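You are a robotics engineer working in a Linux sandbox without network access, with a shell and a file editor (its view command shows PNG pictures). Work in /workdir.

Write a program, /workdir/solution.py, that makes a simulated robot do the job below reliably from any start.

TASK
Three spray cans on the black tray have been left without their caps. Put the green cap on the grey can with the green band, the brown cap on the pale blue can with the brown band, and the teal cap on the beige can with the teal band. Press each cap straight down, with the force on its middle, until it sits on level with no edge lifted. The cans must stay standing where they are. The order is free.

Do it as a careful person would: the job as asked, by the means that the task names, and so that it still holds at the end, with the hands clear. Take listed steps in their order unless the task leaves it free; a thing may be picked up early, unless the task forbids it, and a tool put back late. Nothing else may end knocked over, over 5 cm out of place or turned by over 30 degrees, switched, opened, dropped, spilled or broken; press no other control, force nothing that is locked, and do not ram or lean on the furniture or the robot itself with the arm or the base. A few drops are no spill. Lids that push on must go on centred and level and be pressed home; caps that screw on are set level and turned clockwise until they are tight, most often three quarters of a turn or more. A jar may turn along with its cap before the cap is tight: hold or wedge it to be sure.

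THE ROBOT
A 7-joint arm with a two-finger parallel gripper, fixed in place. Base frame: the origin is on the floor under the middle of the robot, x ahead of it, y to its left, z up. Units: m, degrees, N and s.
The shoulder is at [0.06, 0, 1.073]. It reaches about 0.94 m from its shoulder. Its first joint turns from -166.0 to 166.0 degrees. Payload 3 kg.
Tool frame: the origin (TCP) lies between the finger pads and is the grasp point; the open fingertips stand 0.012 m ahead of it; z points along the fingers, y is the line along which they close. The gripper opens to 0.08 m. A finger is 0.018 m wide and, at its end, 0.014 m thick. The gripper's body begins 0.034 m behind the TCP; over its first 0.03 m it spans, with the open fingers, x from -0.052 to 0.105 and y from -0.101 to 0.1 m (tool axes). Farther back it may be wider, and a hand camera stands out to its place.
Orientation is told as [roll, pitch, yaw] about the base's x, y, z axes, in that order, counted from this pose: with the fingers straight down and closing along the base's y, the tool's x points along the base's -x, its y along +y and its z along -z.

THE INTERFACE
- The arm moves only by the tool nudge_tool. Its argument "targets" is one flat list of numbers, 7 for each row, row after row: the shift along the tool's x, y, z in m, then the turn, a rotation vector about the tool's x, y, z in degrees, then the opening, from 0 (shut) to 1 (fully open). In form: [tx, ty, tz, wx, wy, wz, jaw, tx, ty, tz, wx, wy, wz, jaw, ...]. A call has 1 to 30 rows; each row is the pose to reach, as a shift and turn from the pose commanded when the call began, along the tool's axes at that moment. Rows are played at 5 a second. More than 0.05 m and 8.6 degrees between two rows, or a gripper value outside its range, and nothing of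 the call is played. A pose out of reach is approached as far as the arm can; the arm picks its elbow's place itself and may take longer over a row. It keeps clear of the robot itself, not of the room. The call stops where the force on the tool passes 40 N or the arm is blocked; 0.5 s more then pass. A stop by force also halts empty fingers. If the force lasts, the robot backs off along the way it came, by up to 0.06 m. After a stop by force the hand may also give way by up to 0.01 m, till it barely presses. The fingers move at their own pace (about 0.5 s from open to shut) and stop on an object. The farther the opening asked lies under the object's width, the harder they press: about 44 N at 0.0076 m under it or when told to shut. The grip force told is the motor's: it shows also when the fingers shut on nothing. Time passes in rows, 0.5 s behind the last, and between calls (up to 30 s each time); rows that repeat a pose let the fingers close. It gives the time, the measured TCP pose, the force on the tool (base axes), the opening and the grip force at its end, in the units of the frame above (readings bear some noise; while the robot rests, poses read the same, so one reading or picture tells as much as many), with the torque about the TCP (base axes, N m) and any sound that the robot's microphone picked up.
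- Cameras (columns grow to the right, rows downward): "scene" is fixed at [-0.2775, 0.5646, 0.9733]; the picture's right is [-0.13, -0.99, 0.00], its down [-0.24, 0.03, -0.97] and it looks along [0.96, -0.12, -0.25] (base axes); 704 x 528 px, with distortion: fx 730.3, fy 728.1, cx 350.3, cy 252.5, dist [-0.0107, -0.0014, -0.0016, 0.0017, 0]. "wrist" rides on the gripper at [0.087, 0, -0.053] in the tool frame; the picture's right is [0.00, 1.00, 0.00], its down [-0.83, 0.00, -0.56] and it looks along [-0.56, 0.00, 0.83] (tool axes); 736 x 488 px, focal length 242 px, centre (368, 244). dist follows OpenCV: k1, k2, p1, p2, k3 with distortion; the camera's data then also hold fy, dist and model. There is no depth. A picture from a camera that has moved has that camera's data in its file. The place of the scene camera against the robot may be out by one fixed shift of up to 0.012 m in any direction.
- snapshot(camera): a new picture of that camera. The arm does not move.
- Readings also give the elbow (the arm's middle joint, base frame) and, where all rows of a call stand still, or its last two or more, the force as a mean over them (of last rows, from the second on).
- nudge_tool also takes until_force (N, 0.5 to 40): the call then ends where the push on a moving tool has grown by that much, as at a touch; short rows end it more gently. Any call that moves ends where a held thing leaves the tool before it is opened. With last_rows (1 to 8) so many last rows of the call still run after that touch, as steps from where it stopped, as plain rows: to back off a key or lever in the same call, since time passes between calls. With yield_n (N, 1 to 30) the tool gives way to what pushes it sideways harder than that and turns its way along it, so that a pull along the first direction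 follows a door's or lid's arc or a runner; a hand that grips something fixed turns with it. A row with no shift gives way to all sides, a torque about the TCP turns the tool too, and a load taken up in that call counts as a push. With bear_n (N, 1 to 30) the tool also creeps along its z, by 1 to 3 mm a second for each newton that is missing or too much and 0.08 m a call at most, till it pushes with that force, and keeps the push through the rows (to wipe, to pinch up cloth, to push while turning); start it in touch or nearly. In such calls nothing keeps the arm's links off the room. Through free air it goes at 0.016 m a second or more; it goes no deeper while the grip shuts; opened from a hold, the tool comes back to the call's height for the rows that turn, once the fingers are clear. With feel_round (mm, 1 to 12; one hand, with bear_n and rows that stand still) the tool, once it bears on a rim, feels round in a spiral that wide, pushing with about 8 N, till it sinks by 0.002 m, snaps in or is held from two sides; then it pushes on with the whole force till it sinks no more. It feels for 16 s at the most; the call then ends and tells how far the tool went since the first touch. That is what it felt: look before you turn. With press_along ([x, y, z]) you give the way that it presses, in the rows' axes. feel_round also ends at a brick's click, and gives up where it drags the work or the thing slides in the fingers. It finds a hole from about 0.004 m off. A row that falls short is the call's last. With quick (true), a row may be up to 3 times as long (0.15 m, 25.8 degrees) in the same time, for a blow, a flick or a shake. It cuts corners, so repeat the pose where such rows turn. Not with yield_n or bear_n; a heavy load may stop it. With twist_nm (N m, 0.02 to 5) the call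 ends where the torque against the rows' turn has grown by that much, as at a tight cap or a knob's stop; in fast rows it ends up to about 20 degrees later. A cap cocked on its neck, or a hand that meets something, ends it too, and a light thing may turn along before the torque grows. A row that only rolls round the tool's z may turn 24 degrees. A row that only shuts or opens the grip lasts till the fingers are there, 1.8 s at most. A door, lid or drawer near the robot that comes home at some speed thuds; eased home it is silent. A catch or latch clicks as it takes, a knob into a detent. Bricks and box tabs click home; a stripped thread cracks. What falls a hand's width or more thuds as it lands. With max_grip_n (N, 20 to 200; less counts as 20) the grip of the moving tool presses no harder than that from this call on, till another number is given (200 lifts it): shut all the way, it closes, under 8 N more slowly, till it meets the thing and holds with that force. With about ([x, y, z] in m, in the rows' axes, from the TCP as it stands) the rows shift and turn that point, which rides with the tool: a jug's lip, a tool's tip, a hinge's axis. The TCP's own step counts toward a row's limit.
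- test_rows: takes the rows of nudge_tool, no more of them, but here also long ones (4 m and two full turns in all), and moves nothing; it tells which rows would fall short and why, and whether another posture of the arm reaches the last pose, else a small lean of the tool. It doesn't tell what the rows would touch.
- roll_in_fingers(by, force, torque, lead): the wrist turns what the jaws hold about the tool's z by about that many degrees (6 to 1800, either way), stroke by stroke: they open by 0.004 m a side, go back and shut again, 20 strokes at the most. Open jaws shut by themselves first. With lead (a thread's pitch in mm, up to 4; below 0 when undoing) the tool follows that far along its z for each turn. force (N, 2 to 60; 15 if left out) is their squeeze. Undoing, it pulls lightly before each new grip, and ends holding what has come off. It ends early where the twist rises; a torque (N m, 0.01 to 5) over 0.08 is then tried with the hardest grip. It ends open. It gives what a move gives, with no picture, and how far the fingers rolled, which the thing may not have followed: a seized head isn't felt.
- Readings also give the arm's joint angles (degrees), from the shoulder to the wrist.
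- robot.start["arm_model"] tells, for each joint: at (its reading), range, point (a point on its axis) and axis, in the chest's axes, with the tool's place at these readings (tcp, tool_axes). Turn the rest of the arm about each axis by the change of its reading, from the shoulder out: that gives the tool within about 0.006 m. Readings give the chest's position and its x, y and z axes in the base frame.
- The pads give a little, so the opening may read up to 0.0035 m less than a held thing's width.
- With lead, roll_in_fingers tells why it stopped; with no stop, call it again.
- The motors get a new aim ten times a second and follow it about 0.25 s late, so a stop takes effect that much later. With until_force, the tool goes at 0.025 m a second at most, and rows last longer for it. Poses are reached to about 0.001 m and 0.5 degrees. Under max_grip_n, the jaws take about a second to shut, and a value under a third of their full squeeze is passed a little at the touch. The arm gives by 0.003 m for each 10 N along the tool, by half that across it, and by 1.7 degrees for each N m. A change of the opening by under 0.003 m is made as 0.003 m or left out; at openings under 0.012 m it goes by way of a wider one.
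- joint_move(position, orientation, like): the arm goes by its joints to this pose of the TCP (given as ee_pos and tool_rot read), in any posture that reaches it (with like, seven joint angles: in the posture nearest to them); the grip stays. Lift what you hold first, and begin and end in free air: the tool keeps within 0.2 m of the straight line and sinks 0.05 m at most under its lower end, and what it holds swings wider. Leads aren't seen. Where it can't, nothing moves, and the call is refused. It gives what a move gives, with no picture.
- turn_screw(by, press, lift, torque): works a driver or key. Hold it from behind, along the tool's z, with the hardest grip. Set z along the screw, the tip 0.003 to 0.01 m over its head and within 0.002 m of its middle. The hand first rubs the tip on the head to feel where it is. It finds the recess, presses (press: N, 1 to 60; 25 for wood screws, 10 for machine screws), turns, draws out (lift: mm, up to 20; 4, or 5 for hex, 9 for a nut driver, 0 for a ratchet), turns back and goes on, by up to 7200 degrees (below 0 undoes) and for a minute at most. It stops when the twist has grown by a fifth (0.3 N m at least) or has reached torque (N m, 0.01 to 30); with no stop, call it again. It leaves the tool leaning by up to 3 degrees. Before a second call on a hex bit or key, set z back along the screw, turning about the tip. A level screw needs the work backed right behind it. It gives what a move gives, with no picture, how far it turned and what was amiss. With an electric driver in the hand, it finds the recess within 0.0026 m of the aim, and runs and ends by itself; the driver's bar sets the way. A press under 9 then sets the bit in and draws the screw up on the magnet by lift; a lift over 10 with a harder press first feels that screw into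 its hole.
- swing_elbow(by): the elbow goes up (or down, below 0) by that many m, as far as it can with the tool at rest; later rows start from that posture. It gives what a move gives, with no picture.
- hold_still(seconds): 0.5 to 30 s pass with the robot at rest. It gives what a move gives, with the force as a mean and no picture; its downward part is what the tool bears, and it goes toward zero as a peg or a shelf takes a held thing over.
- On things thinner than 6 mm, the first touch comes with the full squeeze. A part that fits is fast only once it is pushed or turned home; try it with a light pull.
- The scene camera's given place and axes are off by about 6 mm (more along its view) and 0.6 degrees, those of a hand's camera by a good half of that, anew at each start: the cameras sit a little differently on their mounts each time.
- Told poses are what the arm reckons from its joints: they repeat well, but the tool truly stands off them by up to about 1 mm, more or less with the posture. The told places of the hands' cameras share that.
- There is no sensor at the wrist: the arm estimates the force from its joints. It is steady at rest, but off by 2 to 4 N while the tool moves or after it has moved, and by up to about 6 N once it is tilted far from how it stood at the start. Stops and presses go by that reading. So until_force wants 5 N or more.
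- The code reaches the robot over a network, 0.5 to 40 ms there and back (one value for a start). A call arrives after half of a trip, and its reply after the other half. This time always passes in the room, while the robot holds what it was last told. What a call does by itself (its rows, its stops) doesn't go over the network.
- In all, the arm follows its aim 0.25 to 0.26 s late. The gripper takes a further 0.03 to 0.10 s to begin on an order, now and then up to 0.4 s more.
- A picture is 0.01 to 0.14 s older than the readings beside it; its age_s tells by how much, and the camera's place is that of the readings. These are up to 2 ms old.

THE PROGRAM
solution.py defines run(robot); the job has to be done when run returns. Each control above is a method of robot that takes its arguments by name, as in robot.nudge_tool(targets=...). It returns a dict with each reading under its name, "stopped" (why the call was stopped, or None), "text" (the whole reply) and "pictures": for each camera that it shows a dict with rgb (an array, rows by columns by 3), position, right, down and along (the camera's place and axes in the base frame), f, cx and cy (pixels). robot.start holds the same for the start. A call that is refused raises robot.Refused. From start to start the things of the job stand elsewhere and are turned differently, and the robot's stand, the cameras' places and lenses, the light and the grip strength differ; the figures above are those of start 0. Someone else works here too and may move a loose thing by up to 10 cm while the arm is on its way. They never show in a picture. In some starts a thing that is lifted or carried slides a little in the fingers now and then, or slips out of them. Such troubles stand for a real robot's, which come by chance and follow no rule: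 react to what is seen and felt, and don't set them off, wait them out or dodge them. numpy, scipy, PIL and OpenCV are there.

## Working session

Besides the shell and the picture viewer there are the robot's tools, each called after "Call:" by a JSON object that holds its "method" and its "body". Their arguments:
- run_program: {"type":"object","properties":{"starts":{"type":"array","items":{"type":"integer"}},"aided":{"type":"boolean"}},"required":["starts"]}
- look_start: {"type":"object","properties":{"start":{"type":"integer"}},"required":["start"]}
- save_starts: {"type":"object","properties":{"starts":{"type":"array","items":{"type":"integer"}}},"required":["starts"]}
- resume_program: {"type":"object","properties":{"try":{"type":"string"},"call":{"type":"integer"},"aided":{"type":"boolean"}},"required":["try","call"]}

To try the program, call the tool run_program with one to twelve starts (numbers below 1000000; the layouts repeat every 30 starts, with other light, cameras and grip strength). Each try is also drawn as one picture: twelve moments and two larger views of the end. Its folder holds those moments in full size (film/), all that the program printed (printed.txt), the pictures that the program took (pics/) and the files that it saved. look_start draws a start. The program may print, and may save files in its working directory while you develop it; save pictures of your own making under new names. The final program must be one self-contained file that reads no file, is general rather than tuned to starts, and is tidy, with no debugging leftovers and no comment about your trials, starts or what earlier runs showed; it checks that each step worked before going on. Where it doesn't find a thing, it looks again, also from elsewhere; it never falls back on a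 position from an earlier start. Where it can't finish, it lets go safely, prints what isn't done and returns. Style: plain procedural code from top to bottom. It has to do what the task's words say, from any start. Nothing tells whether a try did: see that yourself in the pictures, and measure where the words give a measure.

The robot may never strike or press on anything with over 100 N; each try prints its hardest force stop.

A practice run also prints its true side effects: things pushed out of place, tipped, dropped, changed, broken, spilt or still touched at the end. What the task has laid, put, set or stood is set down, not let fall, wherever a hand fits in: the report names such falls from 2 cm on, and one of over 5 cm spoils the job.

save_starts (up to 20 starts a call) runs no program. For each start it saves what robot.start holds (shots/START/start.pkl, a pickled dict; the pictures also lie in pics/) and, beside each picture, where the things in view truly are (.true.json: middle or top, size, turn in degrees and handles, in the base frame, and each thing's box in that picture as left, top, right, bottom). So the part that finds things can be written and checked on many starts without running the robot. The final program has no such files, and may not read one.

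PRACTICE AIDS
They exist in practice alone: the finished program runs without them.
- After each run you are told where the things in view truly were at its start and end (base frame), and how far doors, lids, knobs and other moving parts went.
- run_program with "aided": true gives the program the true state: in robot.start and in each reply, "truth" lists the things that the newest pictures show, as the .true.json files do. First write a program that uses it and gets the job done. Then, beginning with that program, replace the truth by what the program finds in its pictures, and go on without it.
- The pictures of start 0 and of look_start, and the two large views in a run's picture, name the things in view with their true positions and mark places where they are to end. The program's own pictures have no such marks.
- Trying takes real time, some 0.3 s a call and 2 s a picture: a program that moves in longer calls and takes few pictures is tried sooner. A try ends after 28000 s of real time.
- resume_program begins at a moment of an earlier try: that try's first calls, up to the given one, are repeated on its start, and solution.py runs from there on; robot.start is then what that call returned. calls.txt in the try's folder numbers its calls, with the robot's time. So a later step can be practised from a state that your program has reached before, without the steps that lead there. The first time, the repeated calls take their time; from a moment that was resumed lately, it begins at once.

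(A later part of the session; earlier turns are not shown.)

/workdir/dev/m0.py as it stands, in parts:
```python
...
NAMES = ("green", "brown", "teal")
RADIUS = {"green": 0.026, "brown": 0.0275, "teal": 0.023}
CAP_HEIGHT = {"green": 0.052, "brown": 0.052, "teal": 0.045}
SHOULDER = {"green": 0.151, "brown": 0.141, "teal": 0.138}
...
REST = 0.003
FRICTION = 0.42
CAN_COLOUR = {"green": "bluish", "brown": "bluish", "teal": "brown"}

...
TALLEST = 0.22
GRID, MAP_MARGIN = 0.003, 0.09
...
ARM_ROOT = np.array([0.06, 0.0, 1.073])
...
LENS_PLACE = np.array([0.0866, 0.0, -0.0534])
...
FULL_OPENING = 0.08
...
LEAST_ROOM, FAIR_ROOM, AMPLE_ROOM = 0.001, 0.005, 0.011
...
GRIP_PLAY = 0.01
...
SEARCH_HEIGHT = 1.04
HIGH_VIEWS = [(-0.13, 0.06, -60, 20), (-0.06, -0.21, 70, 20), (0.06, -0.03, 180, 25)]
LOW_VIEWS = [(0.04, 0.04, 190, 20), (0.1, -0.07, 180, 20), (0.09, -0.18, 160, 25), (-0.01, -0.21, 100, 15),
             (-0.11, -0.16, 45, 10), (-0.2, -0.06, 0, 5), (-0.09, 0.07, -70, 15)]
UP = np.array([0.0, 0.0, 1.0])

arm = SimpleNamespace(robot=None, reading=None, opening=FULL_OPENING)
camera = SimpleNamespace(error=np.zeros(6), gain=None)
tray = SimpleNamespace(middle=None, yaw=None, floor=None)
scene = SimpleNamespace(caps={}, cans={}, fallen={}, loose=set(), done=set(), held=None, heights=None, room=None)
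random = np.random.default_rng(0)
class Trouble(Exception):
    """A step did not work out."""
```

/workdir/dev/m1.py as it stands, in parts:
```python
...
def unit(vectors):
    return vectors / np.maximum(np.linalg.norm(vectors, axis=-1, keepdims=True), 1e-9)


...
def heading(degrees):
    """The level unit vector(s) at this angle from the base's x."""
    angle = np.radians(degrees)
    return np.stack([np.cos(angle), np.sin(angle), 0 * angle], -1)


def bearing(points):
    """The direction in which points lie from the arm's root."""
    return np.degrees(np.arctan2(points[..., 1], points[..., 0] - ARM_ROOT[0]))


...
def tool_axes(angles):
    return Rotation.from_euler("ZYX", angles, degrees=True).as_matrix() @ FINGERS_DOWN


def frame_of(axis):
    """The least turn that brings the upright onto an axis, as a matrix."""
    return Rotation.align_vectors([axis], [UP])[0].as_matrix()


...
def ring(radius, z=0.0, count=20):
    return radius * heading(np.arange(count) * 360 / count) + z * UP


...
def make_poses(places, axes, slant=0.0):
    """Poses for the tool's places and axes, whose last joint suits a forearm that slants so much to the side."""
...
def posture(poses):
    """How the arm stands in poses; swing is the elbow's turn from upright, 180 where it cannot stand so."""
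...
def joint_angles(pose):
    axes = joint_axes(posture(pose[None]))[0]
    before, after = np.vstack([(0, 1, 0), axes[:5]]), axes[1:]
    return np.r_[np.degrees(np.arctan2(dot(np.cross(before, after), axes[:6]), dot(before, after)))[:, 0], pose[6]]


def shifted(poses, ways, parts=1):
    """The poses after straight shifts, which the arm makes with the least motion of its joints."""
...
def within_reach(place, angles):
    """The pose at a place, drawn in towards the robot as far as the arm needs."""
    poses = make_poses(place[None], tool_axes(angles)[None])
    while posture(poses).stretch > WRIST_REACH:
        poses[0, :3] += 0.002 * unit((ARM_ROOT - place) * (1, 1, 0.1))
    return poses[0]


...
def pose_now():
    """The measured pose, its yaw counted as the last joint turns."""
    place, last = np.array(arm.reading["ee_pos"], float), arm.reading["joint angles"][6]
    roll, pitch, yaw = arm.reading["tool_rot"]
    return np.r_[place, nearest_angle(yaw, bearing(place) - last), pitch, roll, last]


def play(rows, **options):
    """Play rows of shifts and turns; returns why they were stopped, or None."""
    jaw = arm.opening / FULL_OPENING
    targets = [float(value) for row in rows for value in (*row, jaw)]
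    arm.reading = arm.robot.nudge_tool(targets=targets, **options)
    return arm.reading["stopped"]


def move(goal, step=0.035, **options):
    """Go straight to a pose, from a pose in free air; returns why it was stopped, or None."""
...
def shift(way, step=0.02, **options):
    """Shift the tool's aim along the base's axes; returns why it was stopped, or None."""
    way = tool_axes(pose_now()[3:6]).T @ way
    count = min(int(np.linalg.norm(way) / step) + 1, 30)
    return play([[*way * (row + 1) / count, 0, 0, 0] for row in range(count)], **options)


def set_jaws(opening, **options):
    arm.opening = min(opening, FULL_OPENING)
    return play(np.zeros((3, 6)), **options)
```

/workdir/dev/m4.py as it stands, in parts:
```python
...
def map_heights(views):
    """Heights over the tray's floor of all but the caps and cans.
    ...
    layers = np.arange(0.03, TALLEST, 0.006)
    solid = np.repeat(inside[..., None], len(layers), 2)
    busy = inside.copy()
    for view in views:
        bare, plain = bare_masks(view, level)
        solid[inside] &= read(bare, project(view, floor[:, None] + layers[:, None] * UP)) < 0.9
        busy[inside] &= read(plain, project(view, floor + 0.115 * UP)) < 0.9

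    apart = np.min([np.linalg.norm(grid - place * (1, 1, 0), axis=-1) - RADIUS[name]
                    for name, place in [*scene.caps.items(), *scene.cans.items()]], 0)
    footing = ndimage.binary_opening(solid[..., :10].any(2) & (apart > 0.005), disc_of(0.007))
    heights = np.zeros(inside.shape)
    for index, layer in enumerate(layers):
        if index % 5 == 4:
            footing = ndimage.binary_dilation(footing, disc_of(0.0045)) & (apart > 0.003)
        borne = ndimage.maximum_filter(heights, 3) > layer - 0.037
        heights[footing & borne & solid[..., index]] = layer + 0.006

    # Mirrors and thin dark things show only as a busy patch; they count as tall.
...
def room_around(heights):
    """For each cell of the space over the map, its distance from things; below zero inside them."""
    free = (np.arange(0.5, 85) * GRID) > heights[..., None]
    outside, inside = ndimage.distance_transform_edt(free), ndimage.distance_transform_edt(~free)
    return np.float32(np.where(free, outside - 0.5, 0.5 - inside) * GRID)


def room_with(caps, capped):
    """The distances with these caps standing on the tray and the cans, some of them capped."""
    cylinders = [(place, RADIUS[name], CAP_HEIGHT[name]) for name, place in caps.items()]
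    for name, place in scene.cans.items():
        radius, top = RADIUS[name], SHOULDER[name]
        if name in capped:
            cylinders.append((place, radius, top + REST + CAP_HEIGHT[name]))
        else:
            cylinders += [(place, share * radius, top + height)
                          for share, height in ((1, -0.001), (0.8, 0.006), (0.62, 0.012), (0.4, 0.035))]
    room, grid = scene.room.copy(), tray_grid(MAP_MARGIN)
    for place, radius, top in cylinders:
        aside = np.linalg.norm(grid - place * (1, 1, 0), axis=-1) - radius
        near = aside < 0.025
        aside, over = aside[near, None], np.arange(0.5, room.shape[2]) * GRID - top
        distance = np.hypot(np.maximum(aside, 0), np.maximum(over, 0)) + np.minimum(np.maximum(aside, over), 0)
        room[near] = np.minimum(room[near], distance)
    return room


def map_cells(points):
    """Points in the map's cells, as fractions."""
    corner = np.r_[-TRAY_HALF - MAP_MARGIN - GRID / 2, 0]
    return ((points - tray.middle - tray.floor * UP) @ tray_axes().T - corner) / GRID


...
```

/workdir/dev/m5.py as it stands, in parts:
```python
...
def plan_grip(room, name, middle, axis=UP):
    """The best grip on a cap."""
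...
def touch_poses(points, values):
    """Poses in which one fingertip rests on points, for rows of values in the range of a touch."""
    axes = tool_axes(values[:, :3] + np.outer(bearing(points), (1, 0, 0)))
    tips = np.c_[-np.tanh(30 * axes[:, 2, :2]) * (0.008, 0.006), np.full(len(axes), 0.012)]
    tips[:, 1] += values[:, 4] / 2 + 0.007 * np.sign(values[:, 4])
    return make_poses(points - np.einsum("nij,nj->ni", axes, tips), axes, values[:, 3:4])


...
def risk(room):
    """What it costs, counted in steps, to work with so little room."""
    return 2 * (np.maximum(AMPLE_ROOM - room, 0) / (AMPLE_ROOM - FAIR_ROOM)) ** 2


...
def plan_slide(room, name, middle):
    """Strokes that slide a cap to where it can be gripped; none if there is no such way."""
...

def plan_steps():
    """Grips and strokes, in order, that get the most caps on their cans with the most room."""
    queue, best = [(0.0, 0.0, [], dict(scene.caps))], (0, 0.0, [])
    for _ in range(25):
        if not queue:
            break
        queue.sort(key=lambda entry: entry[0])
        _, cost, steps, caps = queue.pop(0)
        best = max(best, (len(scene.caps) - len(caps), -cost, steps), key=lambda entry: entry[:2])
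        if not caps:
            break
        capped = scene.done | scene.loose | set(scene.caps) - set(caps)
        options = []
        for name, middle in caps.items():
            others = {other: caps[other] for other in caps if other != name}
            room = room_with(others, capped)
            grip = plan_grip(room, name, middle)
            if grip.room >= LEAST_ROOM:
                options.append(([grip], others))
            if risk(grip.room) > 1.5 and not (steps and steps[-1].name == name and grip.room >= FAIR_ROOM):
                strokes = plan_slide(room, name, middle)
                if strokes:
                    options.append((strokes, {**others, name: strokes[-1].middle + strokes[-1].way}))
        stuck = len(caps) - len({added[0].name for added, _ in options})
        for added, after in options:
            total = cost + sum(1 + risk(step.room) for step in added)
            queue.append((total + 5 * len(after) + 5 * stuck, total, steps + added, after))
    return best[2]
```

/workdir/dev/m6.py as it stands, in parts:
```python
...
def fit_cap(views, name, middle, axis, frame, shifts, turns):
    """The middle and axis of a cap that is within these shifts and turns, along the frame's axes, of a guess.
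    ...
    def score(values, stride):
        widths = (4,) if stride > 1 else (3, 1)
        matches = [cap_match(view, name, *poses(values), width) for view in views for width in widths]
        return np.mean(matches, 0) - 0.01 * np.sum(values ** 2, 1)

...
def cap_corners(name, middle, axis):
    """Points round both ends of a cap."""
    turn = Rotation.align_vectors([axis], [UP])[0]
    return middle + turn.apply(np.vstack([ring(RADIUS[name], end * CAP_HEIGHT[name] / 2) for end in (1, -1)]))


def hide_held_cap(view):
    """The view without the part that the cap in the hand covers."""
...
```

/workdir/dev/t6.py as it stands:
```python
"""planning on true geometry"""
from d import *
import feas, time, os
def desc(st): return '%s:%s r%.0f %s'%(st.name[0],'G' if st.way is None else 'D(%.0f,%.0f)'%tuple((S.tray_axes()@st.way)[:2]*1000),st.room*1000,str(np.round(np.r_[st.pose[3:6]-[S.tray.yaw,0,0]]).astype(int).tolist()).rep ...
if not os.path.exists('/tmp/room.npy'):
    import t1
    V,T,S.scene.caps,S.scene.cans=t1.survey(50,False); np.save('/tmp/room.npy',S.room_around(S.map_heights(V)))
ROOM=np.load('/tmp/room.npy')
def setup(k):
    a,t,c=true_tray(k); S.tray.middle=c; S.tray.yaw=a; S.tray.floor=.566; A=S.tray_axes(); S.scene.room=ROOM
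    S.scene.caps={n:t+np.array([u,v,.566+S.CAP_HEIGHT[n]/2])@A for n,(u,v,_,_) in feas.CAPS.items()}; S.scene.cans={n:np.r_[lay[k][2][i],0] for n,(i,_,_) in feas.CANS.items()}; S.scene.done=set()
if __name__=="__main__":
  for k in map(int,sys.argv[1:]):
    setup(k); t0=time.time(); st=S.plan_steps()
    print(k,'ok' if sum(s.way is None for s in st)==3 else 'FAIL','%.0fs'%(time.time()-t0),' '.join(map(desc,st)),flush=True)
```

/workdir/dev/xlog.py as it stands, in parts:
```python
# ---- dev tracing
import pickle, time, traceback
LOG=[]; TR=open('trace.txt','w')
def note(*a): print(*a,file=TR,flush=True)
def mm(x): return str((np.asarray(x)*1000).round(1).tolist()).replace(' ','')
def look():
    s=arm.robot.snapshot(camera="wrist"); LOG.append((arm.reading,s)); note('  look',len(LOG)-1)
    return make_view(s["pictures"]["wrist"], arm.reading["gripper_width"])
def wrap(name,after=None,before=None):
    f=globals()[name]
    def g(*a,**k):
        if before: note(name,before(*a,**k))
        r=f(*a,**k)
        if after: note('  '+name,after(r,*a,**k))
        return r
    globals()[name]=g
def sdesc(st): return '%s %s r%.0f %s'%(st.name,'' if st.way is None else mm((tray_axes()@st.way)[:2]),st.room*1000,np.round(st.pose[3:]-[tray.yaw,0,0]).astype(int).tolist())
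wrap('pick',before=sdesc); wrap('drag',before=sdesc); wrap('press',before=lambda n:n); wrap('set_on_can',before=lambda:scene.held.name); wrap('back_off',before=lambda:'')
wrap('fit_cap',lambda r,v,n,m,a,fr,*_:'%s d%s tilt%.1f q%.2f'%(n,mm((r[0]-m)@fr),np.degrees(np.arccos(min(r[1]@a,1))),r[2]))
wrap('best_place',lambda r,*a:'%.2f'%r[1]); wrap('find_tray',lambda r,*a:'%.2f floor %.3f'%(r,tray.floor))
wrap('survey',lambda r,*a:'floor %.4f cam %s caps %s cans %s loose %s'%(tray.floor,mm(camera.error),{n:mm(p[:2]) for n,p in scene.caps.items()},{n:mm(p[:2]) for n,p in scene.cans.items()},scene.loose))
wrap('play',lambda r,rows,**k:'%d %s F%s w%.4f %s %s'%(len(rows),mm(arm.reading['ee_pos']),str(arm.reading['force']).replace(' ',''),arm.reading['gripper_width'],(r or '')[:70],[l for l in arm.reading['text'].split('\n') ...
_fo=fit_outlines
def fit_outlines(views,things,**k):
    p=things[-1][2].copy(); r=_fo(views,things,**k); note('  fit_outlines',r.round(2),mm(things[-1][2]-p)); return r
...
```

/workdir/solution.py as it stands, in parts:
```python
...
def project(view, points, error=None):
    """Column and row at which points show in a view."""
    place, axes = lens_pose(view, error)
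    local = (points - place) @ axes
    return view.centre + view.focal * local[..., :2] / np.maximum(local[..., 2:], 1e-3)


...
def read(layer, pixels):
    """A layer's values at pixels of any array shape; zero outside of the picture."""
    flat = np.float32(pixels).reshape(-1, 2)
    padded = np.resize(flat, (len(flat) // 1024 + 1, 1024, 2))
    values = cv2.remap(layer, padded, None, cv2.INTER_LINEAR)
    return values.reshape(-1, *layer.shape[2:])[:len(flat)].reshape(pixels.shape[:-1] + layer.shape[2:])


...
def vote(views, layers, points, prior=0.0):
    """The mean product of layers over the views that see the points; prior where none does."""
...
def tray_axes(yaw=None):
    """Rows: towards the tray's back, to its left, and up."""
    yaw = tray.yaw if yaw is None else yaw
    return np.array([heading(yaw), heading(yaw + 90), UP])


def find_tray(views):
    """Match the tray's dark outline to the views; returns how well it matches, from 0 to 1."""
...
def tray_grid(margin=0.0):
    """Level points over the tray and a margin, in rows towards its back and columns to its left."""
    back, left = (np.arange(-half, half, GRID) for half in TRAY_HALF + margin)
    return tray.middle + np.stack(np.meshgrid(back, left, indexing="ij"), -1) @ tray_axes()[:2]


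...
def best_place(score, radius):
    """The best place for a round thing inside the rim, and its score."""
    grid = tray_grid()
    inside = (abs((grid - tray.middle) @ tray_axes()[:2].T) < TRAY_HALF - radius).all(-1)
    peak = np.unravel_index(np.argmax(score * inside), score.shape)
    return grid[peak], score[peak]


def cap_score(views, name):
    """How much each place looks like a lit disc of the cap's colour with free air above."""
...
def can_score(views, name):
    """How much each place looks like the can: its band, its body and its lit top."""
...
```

```bash
cd /workdir/dev
python - <<'E'
s=open('m0.py').read()
s=s.replace("caps={}, cans={}, fallen={},","caps={}, cans={},").replace("held=None, heights=None, room=None","held=None, room=None")
s=s.replace("reading=None, opening=FULL_OPENING","reading=None, opening=FULL_OPENING, snapped=False")
open('m0.py','w').write(s)

s=open('m1.py').read()
s=s.replace('''    return arm.reading["stopped"]


def move''','''    arm.snapped |= "snap" in arm.reading["text"].partition("heard:")[2].partition("\\n")[0]
    return arm.reading["stopped"]


def move''')
open('m1.py','w').write(s)

s=open('m4.py').read()
s=s.replace('''    apart = np.min([np.linalg.norm(grid - place * (1, 1, 0), axis=-1) - RADIUS[name]
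                    for name, place in [*scene.caps.items(), *scene.cans.items()]], 0)
''','''    known = [(place, RADIUS[name]) for name, place in scene.cans.items()]
    known += [(cap.middle * (1, 1, 0), RADIUS[name] + 0.012 * np.hypot(*cap.axis[:2])) for name, cap in scene.caps.items()]
    apart = np.min([np.linalg.norm(grid - place, axis=-1) - radius for place, radius in known], 0)
''')
a=s.index('def room_with'); b=s.index('def map_cells')
s=s[:a]+'''def room_with(caps, capped):
    """The distances with these loose caps and the cans, some of them capped."""
    cylinders = [(cap.middle, cap.axis, RADIUS[name], CAP_HEIGHT[name] / 2) for name, cap in caps.items()]
    for name, place in scene.cans.items():
        steps = [(1, REST + CAP_HEIGHT[name])] if name in capped else CAN_TOP
        cylinders += [(place + tray.floor * UP, UP, share * RADIUS[name], SHOULDER[name] + height)
                      for share, height in steps]
    room, grid = scene.room.copy(), tray_grid(MAP_MARGIN)
    levels = np.outer(tray.floor + np.arange(0.5, room.shape[2]) * GRID, UP)
    for middle, axis, radius, half in cylinders:
        near = np.linalg.norm((grid - middle)[..., :2], axis=-1) < radius + 0.03
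        offsets = grid[near, None] + levels - middle
        aside = np.linalg.norm(np.cross(offsets, axis), axis=-1) - radius
        over = abs(offsets @ axis) - half
        distance = np.hypot(np.maximum(aside, 0), np.maximum(over, 0)) + np.minimum(np.maximum(aside, over), 0)
        room[near] = np.minimum(room[near], distance)
    return room


'''+s[b:]
open('m4.py','w').write(s)
s=open('m0.py').read()
s=s.replace('CAN_COLOUR =','''# Steps that enclose a can's dome and button: shares of its radius, and heights over its shoulder.
CAN_TOP = [(1, -0.001), (0.8, 0.006), (0.62, 0.012), (0.4, 0.035)]
CAN_COLOUR =''')
open('m0.py','w').write(s)

s=open('m5.py').read()
s=s.replace('''        for name, middle in caps.items():
            others''','''        for name, cap in caps.items():
            others''').replace('''            grip = plan_grip(room, name, middle)
            if grip.room >= LEAST_ROOM:
                options.append(([grip], others))
            if risk(grip.room) > 1.5 and not (steps and steps[-1].name == name and grip.room >= FAIR_ROOM):
                strokes = plan_slide(room, name, middle)
                if strokes:
                    options.append((strokes, {**others, name: strokes[-1].middle + strokes[-1].way}))
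''','''            grip = plan_grip(room, name, cap.middle, cap.axis)
            if grip.room >= LEAST_ROOM:
                options.append(([grip], others))
            if risk(grip.room) > 1.5 and stands(name, cap):
                strokes = plan_slide(room, name, cap.middle)
                if strokes:
                    slid = SimpleNamespace(middle=strokes[-1].middle + strokes[-1].way, axis=UP)
                    options.append((strokes, {**others, name: slid}))
''').replace('''            queue.append((total + 5 * len(after) + 5 * stuck, total, steps + added, after))''','''            ahead = 5 * (len(after) + stuck) - 3 * len({step.name for step in steps + added} & set(after))
            queue.append((total + ahead, total, steps + added, after))''')
s=s.replace('''def plan_steps():''','''def stands(name, cap):
    """Whether a cap stands upright on the tray's floor."""
    return cap.axis[2] > 0.99 and cap.middle[2] < tray.floor + CAP_HEIGHT[name] / 2 + 0.005


def plan_steps():''')
open('m5.py','w').write(s)

s=open('m6.py').read()
s=s.replace("return np.mean(matches, 0) - 0.01 * np.sum(values ** 2, 1)","return np.mean(matches, 0) - 0.03 * np.tanh(4 * np.linalg.norm(values, axis=1))")
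s=s.replace('''    turn = Rotation.align_vectors([axis], [UP])[0]
    return middle + turn.apply(np.vstack([ring(RADIUS[name], end * CAP_HEIGHT[name] / 2) for end in (1, -1)]))''','''    return middle + np.vstack([ring(RADIUS[name], end * CAP_HEIGHT[name] / 2) for end in (1, -1)]) @ frame_of(axis).T''')
open('m6.py','w').write(s)
E
cat > m7.py <<'E'
# ---------------------------------------------------------------- surveying

def must(stopped):
    """A move that was to run to its end."""
    if stopped:
        raise Trouble(stopped)


def safe_height():
    return tray.floor + TALLEST + 0.065


def rise():
    """Go straight up till hand and cap are above all things on the tray."""
    missing = safe_height() - pose_now()[2]
    if missing > 0.005:
        must(shift(missing * UP, step=0.03))


def view_from(back, left, yaw, pitch, height):
    """Look with the camera over a place, which is told from the tray's middle along its axes."""
    angles = (bearing(tray.middle) + yaw, pitch, 0)
    place = tray.middle + (back, left, 0) @ tray_axes() - tool_axes(angles) @ LENS_PLACE
    must(move(within_reach(np.r_[place[:2], height], angles)))
    return hide_held_cap(look())


def search_tray():
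    """Look round from high up till the tray is found roughly; returns the views of it."""
    must(shift(max(SEARCH_HEIGHT - pose_now()[2], 0) * UP, step=0.03))
    for bearings in ((50, 15), (-20, -55), (85, 120)):
        views = []
        for angle in bearings:
            must(move(np.r_[(ARM_ROOT + 0.45 * heading(angle))[:2], SEARCH_HEIGHT, angle, 5, 0]))
            views.append(look())
        if find_tray(views) > 0.12:
            views += [view_from(*spot, SEARCH_HEIGHT - 0.04) for spot in HIGH_VIEWS]
            if find_tray(views) > 0.2:
                return views
    tray.middle = None
    raise Trouble("the black tray was not found")


def seat_of(name):
    """The middle of a cap that rests on its can."""
    return scene.cans[name] + (tray.floor + SHOULDER[name] + REST + CAP_HEIGHT[name] / 2) * UP


def survey():
    """Look at the tray from all round and renew all that is known of the things on it."""
    first, rim = scene.room is None, (rim_outline, None, None)
    jitter = np.r_[random.uniform(-0.025, 0.025, 2), random.uniform(-10, 10), 0] * (not first)
    if first:
        views = search_tray()
    else:
        rise()
        views = [view_from(*spot + jitter, safe_height() + 0.15) for spot in HIGH_VIEWS]
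    views += [view_from(*spot + jitter, safe_height()) for spot in LOW_VIEWS]
    rim = (rim_outline, None, tray.middle)
    if first:
        fit_outlines(views, [rim], calibrate=True, windows=(14, 8, 4))

    scene.caps, scene.cans, scene.loose, things = {}, {}, set(), [rim]
    for name in NAMES:
        place, score = best_place(can_score(views, name), RADIUS[name])
        if score < 0.25:
            continue
        scene.cans[name] = place
        things.append((can_outline, name, place))
        if name in scene.done or (scene.held and scene.held.name == name):
            continue
        place, score = best_place(cap_score(views, name), RADIUS[name])
        if vote(views, [name, "lit"], seat_of(name) + ring(0.01, CAP_HEIGHT[name] / 3)).mean() > 0.7:
            scene.loose.add(name)
        elif score > 0.5:
            scene.caps[name] = SimpleNamespace(middle=place, axis=UP)
            things.append((cap_outline, name, place))
    if not scene.cans:
        raise Trouble("no can was found")
    fit_outlines(views, things, calibrate=first, windows=(6, 3, 2))
    for name, cap in scene.caps.items():
        cap.middle[2] = tray.floor + CAP_HEIGHT[name] / 2
    scene.room = room_around(map_heights(views))


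def checked_look():
    """A new view, in which no known cap or can may be missing from its place."""
    view = look()
    clear = hide_held_cap(SimpleNamespace(**vars(view)))
    things = [(f"{name} cap", name, cap.middle + ring(0.5 * RADIUS[name], 0.012)) for name, cap in scene.caps.items()]
    things += [(f"can for the {name} cap", name, place + ring(0.6 * RADIUS[name], tray.floor + SHOULDER[name] - 0.02))
               for name, place in scene.cans.items()]
    for label, name, points in things:
        pixels = project(view, points)
        seen = read(clear.open, pixels) > 0.99
        bare = (read(view.lit, pixels) < 0.3) & (read(getattr(view, name), pixels) < 0.5)
        if seen.mean() > 0.5 and bare[seen].mean() > 0.4:
            raise Trouble(f"the {label} is no longer in its place")
    return view


# ---------------------------------------------------------------- taking a cap

def hover(pose):
    """Go over all things to above a pose, into the posture from which the arm comes down into it."""
    top = shifted(pose[None], max(safe_height() - pose[2], 0) * UP, parts=10)[0]
    rise()
    must(move(top))
    if abs(pose_now()[6] - top[6]) > 2:
        arm.reading = arm.robot.joint_move(position=top[:3].tolist(), orientation=top[5:2:-1].tolist(),
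                                           like=joint_angles(top).tolist())
        must(arm.reading["stopped"])


def find_loose_cap(view, name):
    """Measure anew a cap that stands near its known place; returns how far it is from there."""
    cap = scene.caps[name]
    middle, _, quality = fit_cap([view], name, cap.middle, cap.axis, np.eye(3), (0.025, 0.025, 0), (0, 0, 0))
    if quality < 0.22:
        raise Trouble(f"the {name} cap is not where it was expected")
    way, cap.middle = middle - cap.middle, middle
    return np.linalg.norm(way)


def approach(step, stop):
    """Come down, with checks on the way, to a height above a step's pose; returns the rest of the way."""
    name = step.name
    hover(step.pose)
    set_jaws(step.opening)
    for height in (0.13, stop):
        if pose_now()[2] > step.pose[2] + height:
            checked_look()
            must(move(step.pose + height * np.eye(7)[2], until_force=8))
    view = checked_look()
    if find_loose_cap(view, name) > 0.006:
        raise Trouble(f"the {name} cap has moved")
    rest = step.pose[:3] + scene.caps[name].middle - step.middle - view.place
    poses = shifted(np.r_[view.place, step.pose[3:6], pose_now()[6]][None], rest, parts=2)
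    if step.way is not None:
        poses = np.vstack([poses, shifted(poses, step.way, parts=4)])
    others = {other: cap for other, cap in scene.caps.items() if other != name}
    room = clearance(room_with(others, scene.done | scene.loose), poses, step.opening).min()
    if room < LEAST_ROOM - 0.002:
        raise Trouble(f"there is too little room at the {name} cap")
    return rest


def drag(step):
    """Slide a cap over the tray with a fingertip on its top."""
    must(shift(approach(step, 0.03) + 0.007 * UP, until_force=8))
    if not shift(-0.014 * UP, step=0.002, until_force=5):
        raise Trouble(f"the finger did not meet the {step.name} cap")
    must(shift(-0.002 * UP))
    stopped = shift(step.way, step=0.004, until_force=10)
    must(shift(0.04 * UP) or stopped)
    scene.caps[step.name].middle = scene.caps[step.name].middle + step.way
    find_loose_cap(look(), step.name)


def pick(step):
    """Grip a cap and lift it."""
    name = step.name
    must(shift(approach(step, 0.04), step=0.005, until_force=8))
    set_jaws(0, max_grip_n=20)
    if abs(arm.reading["gripper_width"] - 2 * RADIUS[name]) > 0.006:
        set_jaws(step.opening)
        raise Trouble(f"the jaws did not close on the {name} cap")
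    axes = tool_axes(step.pose[3:6])
    del scene.caps[name]
    scene.held = SimpleNamespace(name=name, middle=(step.middle - step.pose[:3]) @ axes * (1, 0, 1),
                                 axis=unit(step.axis @ axes * (1, 0, 1)))
    arm.snapped = False
    rise()


def measure_held_cap():
    """Look at how the cap sits in the hand; returns the view."""
    held, view = scene.held, checked_look()
    if arm.reading["gripper_width"] < RADIUS[held.name]:
        raise Trouble(f"the {held.name} cap has left the hand")
    for reach, turn in ((0.012, 20), (0.03, 80)):
        middle, axis, quality = fit_cap([view], held.name, view.place + view.axes @ (held.middle * (1, 0, 1)),
                                        view.axes @ held.axis, view.axes, (reach, 0.002, reach), (0, turn, 0))
        if quality > 0.57:
            break
    if quality < 0.45:
        raise Trouble(f"the {held.name} cap is not seen well in the hand")
    held.middle, held.axis = (middle - view.place) @ view.axes, axis @ view.axes
    return view


# ---------------------------------------------------------------- putting a cap on

def roomiest(poses, opening, capped):
    """Of some poses, one with room enough, little lean and a yaw near the present one."""
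    rooms = clearance(room_with(scene.caps, capped), poses, opening)
    best = np.argmin(risk(rooms - 0.004) + 0.002 * abs(poses[:, 3] - pose_now()[3]) + 0.1 * abs(poses[:, 4]))
    if rooms[best] < LEAST_ROOM:
        raise Trouble("there is no room over the can")
    return poses[best]


def setting_pose():
    """The pose in which the held cap rests level on its can."""
    held = scene.held
    yaws = pose_now()[3] + np.arange(0, 360, 5)
    axes = tool_axes(np.c_[yaws, np.full(len(yaws), np.degrees(np.arctan2(held.axis[0], -held.axis[2]))), 0 * yaws])
    return roomiest(make_poses(seat_of(held.name) - axes @ held.middle, axes), 2 * RADIUS[held.name] + GRIP_PLAY,
                    scene.done | scene.loose)


def confirm_can(view, name):
    """Check that a can's outline is where it should be."""
    place = scene.cans[name].copy()
    share = fit_outlines([hide_held_cap(view)], [(can_outline, name, place)], windows=(12, 4, 2))[0]
    if share > 0.2 and np.linalg.norm(place - scene.cans[name]) > 0.006:
        raise Trouble(f"the can for the {name} cap has moved")


def set_on_can():
    """Carry the held cap over its can, lower it till it rests there and let go."""
    name = scene.held.name
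    measure_held_cap()
    hover(setting_pose())
    confirm_can(measure_held_cap(), name)
    for _ in range(4):
        pose = setting_pose()
        if abs(pose[3] - pose_now()[3]) > 3:
            hover(pose)
        must(move(pose + 0.045 * np.eye(7)[2], step=0.015))
        view = measure_held_cap()
        rest = seat_of(name) - view.place - view.axes @ scene.held.middle
        if np.linalg.norm(rest[:2]) < 0.005 and (view.axes @ scene.held.axis)[2] > np.cos(np.radians(4)):
            break
    else:
        raise Trouble(f"the {name} cap does not stay put in the hand")
    must(shift(rest * (1, 1, 0)))
    stopped = shift((rest[2] - 0.001) * UP, step=0.004, until_force=5)
    if stopped and pose_now()[2] > view.place[2] + rest[2] + 0.008:
        raise Trouble(f"the {name} cap did not reach its seat")
    set_jaws(2 * RADIUS[name] + GRIP_PLAY)
    scene.held = None
    scene.loose.add(name)
    must(shift(0.045 * UP))


def find_cap_on_can(name):
    """Measure a cap that sits on its can; returns it, whether it is level and centred, and the view."""
    view = checked_look()
    middle, axis, quality = fit_cap([view], name, seat_of(name), UP, np.eye(3), (0.018, 0.018, 0.01), (35, 35, 0))
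    if quality < 0.45:
        raise Trouble(f"the {name} cap is not seen on its can")
    level = axis[2] > np.cos(np.radians(7)) and np.linalg.norm((middle - seat_of(name))[:2]) < 0.005
    return SimpleNamespace(middle=middle, axis=axis), level, view


def push_home():
    """From a touch, press down in small steps till the snap, and let off again the same way."""
    touch, way, beyond = pose_now()[:3], np.zeros(3), 0
    for _ in range(30):
        step = -0.0015 * UP - 0.4 * (pose_now()[:3] - touch) * (1, 1, 0)
        if shift(step):
            return
        way, beyond = way + step, beyond + arm.snapped
        if beyond > 2 or arm.reading["force"][2] > 36:
            break
    must(shift(-way, step=0.004))


def press(name):
    """Press a cap home with the shut fingertips on the middle of its top, or note that it sits askew."""
    top = seat_of(name) + CAP_HEIGHT[name] / 2 * UP
    yaws, leans = np.meshgrid(pose_now()[3] - bearing(top) + np.arange(0, 360, 10), np.arange(-18, 19, 6))
    values = np.c_[yaws.ravel(), leans.ravel(), np.zeros((yaws.size, 3))]
    pose = roomiest(touch_poses(top, values), 0, scene.done | scene.loose - {name})
    if abs(pose[3] - pose_now()[3]) > 3 or np.linalg.norm((pose - pose_now())[:2]) > 0.03:
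        hover(pose)
    must(move(pose + 0.04 * np.eye(7)[2], step=0.015))
    cap, level, view = find_cap_on_can(name)
    if not level:
        scene.loose.remove(name)
        scene.caps[name] = cap
        return
    set_jaws(0)
    must(shift(pose[:3] + (cap.middle - seat_of(name)) * (0.5, 0.5, 0) + 0.01 * UP - view.place, until_force=8))
    if not shift(-0.018 * UP, step=0.002, until_force=5):
        raise Trouble(f"the fingers did not meet the {name} cap")
    push_home()
    must(shift(0.04 * UP))
    set_jaws(FULL_OPENING)
    if not (arm.snapped and find_cap_on_can(name)[1]):
        raise Trouble(f"the {name} cap did not go home")
    scene.loose.remove(name)
    scene.done.add(name)


# ---------------------------------------------------------------- the job

def work():
    """Put on all caps that the last survey found."""
    plan = []
    for _ in range(40):
        if scene.held:
            if scene.held.name not in scene.cans:
                raise Trouble(f"the can for the {scene.held.name} cap was not found")
            set_on_can()
        elif scene.loose:
            press(min(scene.loose))
        elif scene.caps:
            if not plan or set(scene.caps) != {step.name for step in plan} or np.linalg.norm(
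                    scene.caps[plan[0].name].middle - plan[0].middle) > 0.004:
                plan = plan_steps()
            if not plan:
                raise Trouble("no cap can be reached")
            step = plan.pop(0)
            (pick if step.way is None else drag)(step)
        else:
            return


def back_off():
    """Rise from wherever a step ended, and find out whether the hand still holds its cap."""
    for _ in range(3):
        if tray.middle is not None and pose_now()[2] < safe_height() - 0.005:
            shift((safe_height() - pose_now()[2]) * UP)
    if arm.reading["gripper_width"] < 0.03:
        scene.held = None
    if not scene.held:
        set_jaws(FULL_OPENING)


def run(robot):
    arm.robot, arm.reading = robot, robot.start
    for _ in range(7):
        try:
            survey()
            work()
        except (Trouble, robot.Refused) as trouble:
            print("Looking again:", trouble)
        back_off()
        if len(scene.done) == len(NAMES):
            return
    for name in NAMES:
        if name not in scene.done:
            print(f"Not done: the {name} cap is not pressed onto its can.")
E
python - <<'E'
s=open('m7.py').read()
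s=s.replace('''    first, rim = scene.room is None, (rim_outline, None, None)
''','''    first = scene.room is None
''')
open('m7.py','w').write(s)
s=open('xlog.py').read()
s=s.replace("np.round(st.pose[3:]-[tray.yaw,0,0])","np.round(st.pose[3:]-[tray.yaw,0,0,0])").replace("{n:mm(p[:2]) for n,p in scene.caps.items()}","{n:mm(p.middle) for n,p in scene.caps.items()}")
s=s.replace("_fo=fit_outlines","""wrap('plan_steps',lambda r:'; '.join(map(sdesc,r)))
_cl=clearance
def clearance(room,poses,*a,**k):
    r=_cl(room,poses,*a,**k)
    if sys._getframe(1).f_code.co_name=='approach': note('  room',mm(r),'q7',poses[:,6].round(1),'stretch',posture(poses).stretch.round(4))
    return r
def print(*a): note('!!',*a); __builtins__['print'](*a) if isinstance(__builtins__,dict) else __builtins__.print(*a)
_fo=fit_outlines""").replace("import pickle, time","import sys, pickle, time")
s=s.replace("def wrap(","""def tru(n):
    for t in LOG[-1][1].get('truth',[]):
        if t['name']=={'green':'foot spray can','brown':'sheen spray can','teal':'dry shampoo can'}[n]+' cap': return t
def terr(r,n):
    t=tru(n); return ' | err %s tilt %.1f true %s'%(mm(r[0]-t['centre']),np.degrees(np.arccos(min(r[1][2],1))),t['tilt']) if t else ''
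def wrap(""").replace("np.degrees(np.arccos(min(r[1]@a,1))),r[2]))","np.degrees(np.arccos(min(r[1]@a,1))),r[2])+terr(r,n))")
open('xlog.py','w').write(s)
s=open('t6.py').read()
s=s.replace("n:t+np.array([u,v,.566+S.CAP_HEIGHT[n]/2])@A for","n:S.SimpleNamespace(middle=t+np.array([u,v,.566+S.CAP_HEIGHT[n]/2])@A,axis=S.UP) for")
open('t6.py','w').write(s)
E
./mk.sh dev/xlog.py; python t6.py 8 13; python -m pyflakes ../solution.py 2>/dev/null | head
```

```text
8 ok 3s t:G r18 [-11,0,0] g:G r11 [44,-28,0] b:G r8 [-113,23,1]
13 ok 18s t:G r11 [15,4,0] g:G r6 [48,-14,-5] b:D(-13,24) r13 [41,-8,9] b:G r11 [31,-4,0]
```

Call:
{"method": "run_program", "body": {"starts": [32,38], "aided": true}}

```text
start 32: the program crashed; ended at 1 s after 1 calls; force stops 0; side effects: none; picture: runs/013_start32/film.png
truly, at the start (base frame, m): foot spray can middle [0.314, 0.643, 0.649], turned 65.0 degrees; sheen spray can middle [0.446, 0.45, 0.644], turned 37.0 degrees; dry shampoo can middle [0.376, 0.566, 0.643], turned -120.0 degrees; foot spray can button middle [0.314, 0.643, 0.74], slid to -0.0 (shut 0.0, open 0.003); dry shampoo can button middle [0.376, 0.566, 0.727], slid to -0.0 (shut 0.0, open 0.003)
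truly, at the end (base frame, m): foot spray can middle [0.314, 0.643, 0.649], turned 65.0 degrees; sheen spray can middle [0.446, 0.45, 0.644], turned 37.0 degrees; dry shampoo can middle [0.376, 0.566, 0.643], turned -120.0 degrees
truly, parts that move: foot spray can button slides from 0 (shut) to 3 (open) mm: -0 at the start, -0 to -0 on the way, -0 at the end; dry shampoo can button slides from 0 (shut) to 3 (open) mm: -0 at the start, -0 to -0 on the way, -0 at the end
Traceback (most recent call last):
  File "solution.py", line 1332, in run
    try: _run(robot)
         ~~~~^^^^^^^
  File "solution.py", line 1280, in run
    survey()
    ~~~~~~^^
  File "solution.py", line 1309, in g
    r=f(*a,**k)
  File "solution.py", line 998, in survey
    views = search_tray()
  File "solution.py", line 974, in search_tray
    must(shift(max(SEARCH_HEIGHT - pose_now()[2], 0) * UP, step=0.03))
         ~~~~~^^^^^^^^^^^^^^^^^^^^^^^^^^^^^^^^^^^^^^^^^^^^^^^^^^^^^^^
  File "solution.py", line 265, in shift
    return play([[*way * (row + 1) / count, 0, 0, 0] for row in range(count)], **options)
  File "solution.py", line 1310, in g
    if after: note('  '+name,after(r,*a,**k))
              ~~~~^^^^^^^^^^^^^^^^^^^^^^^^^^^
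  File "solution.py", line 1295, in note
    def note(*a): print(*a,file=TR,flush=True)
                  ~~~~~^^^^^^^^^^^^^^^^^^^^^^^
TypeError: print() got an unexpected keyword argument 'file'

During handling of the above exception, another exception occurred:

Traceback (most recent call last):
  File "solution.py", line 1334, in run
    note('cpu',time.process_time()-t0); pickle.dump(LOG,open('log.pkl','wb'))
    ~~~~^^^^^^^^^^^^^^^^^^^^^^^^^^^^^^
  File "solution.py", line 1295, in note
    def note(*a): print(*a,file=TR,flush=True)
                  ~~~~~^^^^^^^^^^^^^^^^^^^^^^^
TypeError: print() got an unexpected keyword argument 'file'

start 38: the program crashed; ended at 1 s after 1 calls; force stops 0; side effects: none; picture: runs/013_start38/film.png
truly, at the start (base frame, m): foot spray can middle [0.677, 0.283, 0.649], turned 20.0 degrees; sheen spray can middle [0.643, 0.045, 0.644], turned 39.0 degrees; dry shampoo can middle [0.673, 0.2, 0.643], turned 138.0 degrees; sheen spray can button middle [0.643, 0.045, 0.73], slid to -0.0 (shut 0.0, open 0.003); dry shampoo can button middle [0.673, 0.2, 0.727], slid to -0.0 (shut 0.0, open 0.003); foot spray can button middle [0.677, 0.283, 0.74], slid to -0.0 (shut 0.0, open 0.003); toothbrush middle [0.714, 0.314, 0.664], turned -33.0 degrees; toothbrush middle [0.701, 0.345, 0.664], turned -105.0 degrees; toothbrush middle [0.746, 0.316, 0.664], turned 40.0 degrees; dental floss box middle [0.603, 0.332, 0.583], turned 2.0 degrees; toothbrush middle [0.726, 0.366, 0.664], turned -176.0 degrees
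truly, at the end (base frame, m): foot spray can middle [0.677, 0.283, 0.649], turned 20.0 degrees; sheen spray can middle [0.643, 0.045, 0.644], turned 39.0 degrees; dry shampoo can middle [0.673, 0.2, 0.643], turned 138.0 degrees; sheen spray can button middle [0.643, 0.045, 0.73], slid to -0.0 (shut 0.0, open 0.003); dry shampoo can button middle [0.673, 0.2, 0.727], slid to -0.0 (shut 0.0, open 0.003); foot spray can button middle [0.677, 0.283, 0.74], slid to -0.0 (shut 0.0, open 0.003)
truly, parts that move: sheen spray can button slides from 0 (shut) to 3 (open) mm: -0 at the start, -0 to -0 on the way, -0 at the end; dry shampoo can button slides from 0 (shut) to 3 (open) mm: -0 at the start, -0 to -0 on the way, -0 at the end; foot spray can button slides from 0 (shut) to 3 (open) mm: -0 at the start, -0 to -0 on the way, -0 at the end
Traceback (most recent call last):
  File "solution.py", line 1332, in run
    try: _run(robot)
         ~~~~^^^^^^^
  File "solution.py", line 1280, in run
    survey()
    ~~~~~~^^
  File "solution.py", line 1309, in g
    r=f(*a,**k)
  File "solution.py", line 998, in survey
    views = search_tray()
  File "solution.py", line 974, in search_tray
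    must(shift(max(SEARCH_HEIGHT - pose_now()[2], 0) * UP, step=0.03))
         ~~~~~^^^^^^^^^^^^^^^^^^^^^^^^^^^^^^^^^^^^^^^^^^^^^^^^^^^^^^^
  File "solution.py", line 265, in shift
    return play([[*way * (row + 1) / count, 0, 0, 0] for row in range(count)], **options)
  File "solution.py", line 1310, in g
    if after: note('  '+name,after(r,*a,**k))
              ~~~~^^^^^^^^^^^^^^^^^^^^^^^^^^^
  File "solution.py", line 1295, in note
    def note(*a): print(*a,file=TR,flush=True)
                  ~~~~~^^^^^^^^^^^^^^^^^^^^^^^
TypeError: print() got an unexpected keyword argument 'file'

During handling of the above exception, another exception occurred:

Traceback (most recent call last):
  File "solution.py", line 1334, in run
    note('cpu',time.process_time()-t0); pickle.dump(LOG,open('log.pkl','wb'))
    ~~~~^^^^^^^^^^^^^^^^^^^^^^^^^^^^^^
  File "solution.py", line 1295, in note
    def note(*a): print(*a,file=TR,flush=True)
                  ~~~~~^^^^^^^^^^^^^^^^^^^^^^^
TypeError: print() got an unexpected keyword argument 'file'
```

```bash
cd /workdir; ls; ls dev; cat dev/xlog.py; cat dev/mk.sh; wc -l dev/m?.py
```

```text
__pycache__
dev
dev_old1
pics
runs
sheet.py
shots
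solution.py
start0
d.py
feas.py
feas2.py
head.py
k.py
lay.pkl
lay.py
m0.py
m1.py
m2.py
m3.py
m4.py
m5.py
m6.py
m7.py
mk.sh
model.py
old_m5.txt
sol.py
t1.py
t10.py
t11.py
t12.py
t13.py
t14.py
t15.py
t16.py
t17.py
t2.py
t3.py
t4.py
t5.py
t6.py
t7.py
t8.py
t9.py
u.py
v.py
x1.py
x2.py
x3.py
xhead.py
xlog.py


# ---- dev tracing
import sys, pickle, time, traceback
LOG=[]; TR=open('trace.txt','w')
def note(*a): print(*a,file=TR,flush=True)
def mm(x): return str((np.asarray(x)*1000).round(1).tolist()).replace(' ','')
def look():
    s=arm.robot.snapshot(camera="wrist"); LOG.append((arm.reading,s)); note('  look',len(LOG)-1)
    return make_view(s["pictures"]["wrist"], arm.reading["gripper_width"])
def tru(n):
    for t in LOG[-1][1].get('truth',[]):
        if t['name']=={'green':'foot spray can','brown':'sheen spray can','teal':'dry shampoo can'}[n]+' cap': return t
def terr(r,n):
    t=tru(n); return ' | err %s tilt %.1f true %s'%(mm(r[0]-t['centre']),np.degrees(np.arccos(min(r[1][2],1))),t['tilt']) if t else ''
def wrap(name,after=None,before=None):
    f=globals()[name]
    def g(*a,**k):
        if before: note(name,before(*a,**k))
        r=f(*a,**k)
        if after: note('  '+name,after(r,*a,**k))
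        return r
    globals()[name]=g
def sdesc(st): return '%s %s r%.0f %s'%(st.name,'' if st.way is None else mm((tray_axes()@st.way)[:2]),st.room*1000,np.round(st.pose[3:]-[tray.yaw,0,0,0]).astype(int).tolist())
wrap('pick',before=sdesc); wrap('drag',before=sdesc); wrap('press',before=lambda n:n); wrap('set_on_can',before=lambda:scene.held.name); wrap('back_off',before=lambda:'')
wrap('fit_cap',lambda r,v,n,m,a,fr,*_:'%s d%s tilt%.1f q%.2f'%(n,mm((r[0]-m)@fr),np.degrees(np.arccos(min(r[1]@a,1))),r[2])+terr(r,n))
wrap('best_place',lambda r,*a:'%.2f'%r[1]); wrap('find_tray',lambda r,*a:'%.2f floor %.3f'%(r,tray.floor))
wrap('survey',lambda r,*a:'floor %.4f cam %s caps %s cans %s loose %s'%(tray.floor,mm(camera.error),{n:mm(p.middle) for n,p in scene.caps.items()},{n:mm(p[:2]) for n,p in scene.cans.items()},scene.loose))
wrap('play',lambda r,rows,**k:'%d %s F%s w%.4f %s %s'%(len(rows),mm(arm.reading['ee_pos']),str(arm.reading['force']).replace(' ',''),arm.reading['gripper_width'],(r or '')[:70],[l for l in arm.reading['text'].split('\n') if 'heard' in l] or ''))
wrap('plan_steps',lambda r:'; '.join(map(sdesc,r)))
_cl=clearance
def clearance(room,poses,*a,**k):
    r=_cl(room,poses,*a,**k)
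    if sys._getframe(1).f_code.co_name=='approach': note('  room',mm(r),'q7',poses[:,6].round(1),'stretch',posture(poses).stretch.round(4))
    return r
def print(*a): note('!!',*a); __builtins__['print'](*a) if isinstance(__builtins__,dict) else __builtins__.print(*a)
_fo=fit_outlines
def fit_outlines(views,things,**k):
    p=things[-1][2].copy(); r=_fo(views,things,**k); note('  fit_outlines',r.round(2),mm(things[-1][2]-p)); return r
_run=run
def run(robot):
    t0=time.process_time()
    try: _run(robot)
    finally:
        note('cpu',time.process_time()-t0); pickle.dump(LOG,open('log.pkl','wb'))
#!/bin/bash
# mk.sh [extra files] : concatenates modules into solution.py
cd /workdir; cat dev/m[0-9].py "$@" > solution.py; cat dev/m[0-9].py > dev/sol.py; python -m py_compile solution.py
   74 dev/m0.py
  198 dev/m1.py
  113 dev/m2.py
  153 dev/m3.py
  105 dev/m4.py
  221 dev/m5.py
   80 dev/m6.py
  345 dev/m7.py
 1289 total
```

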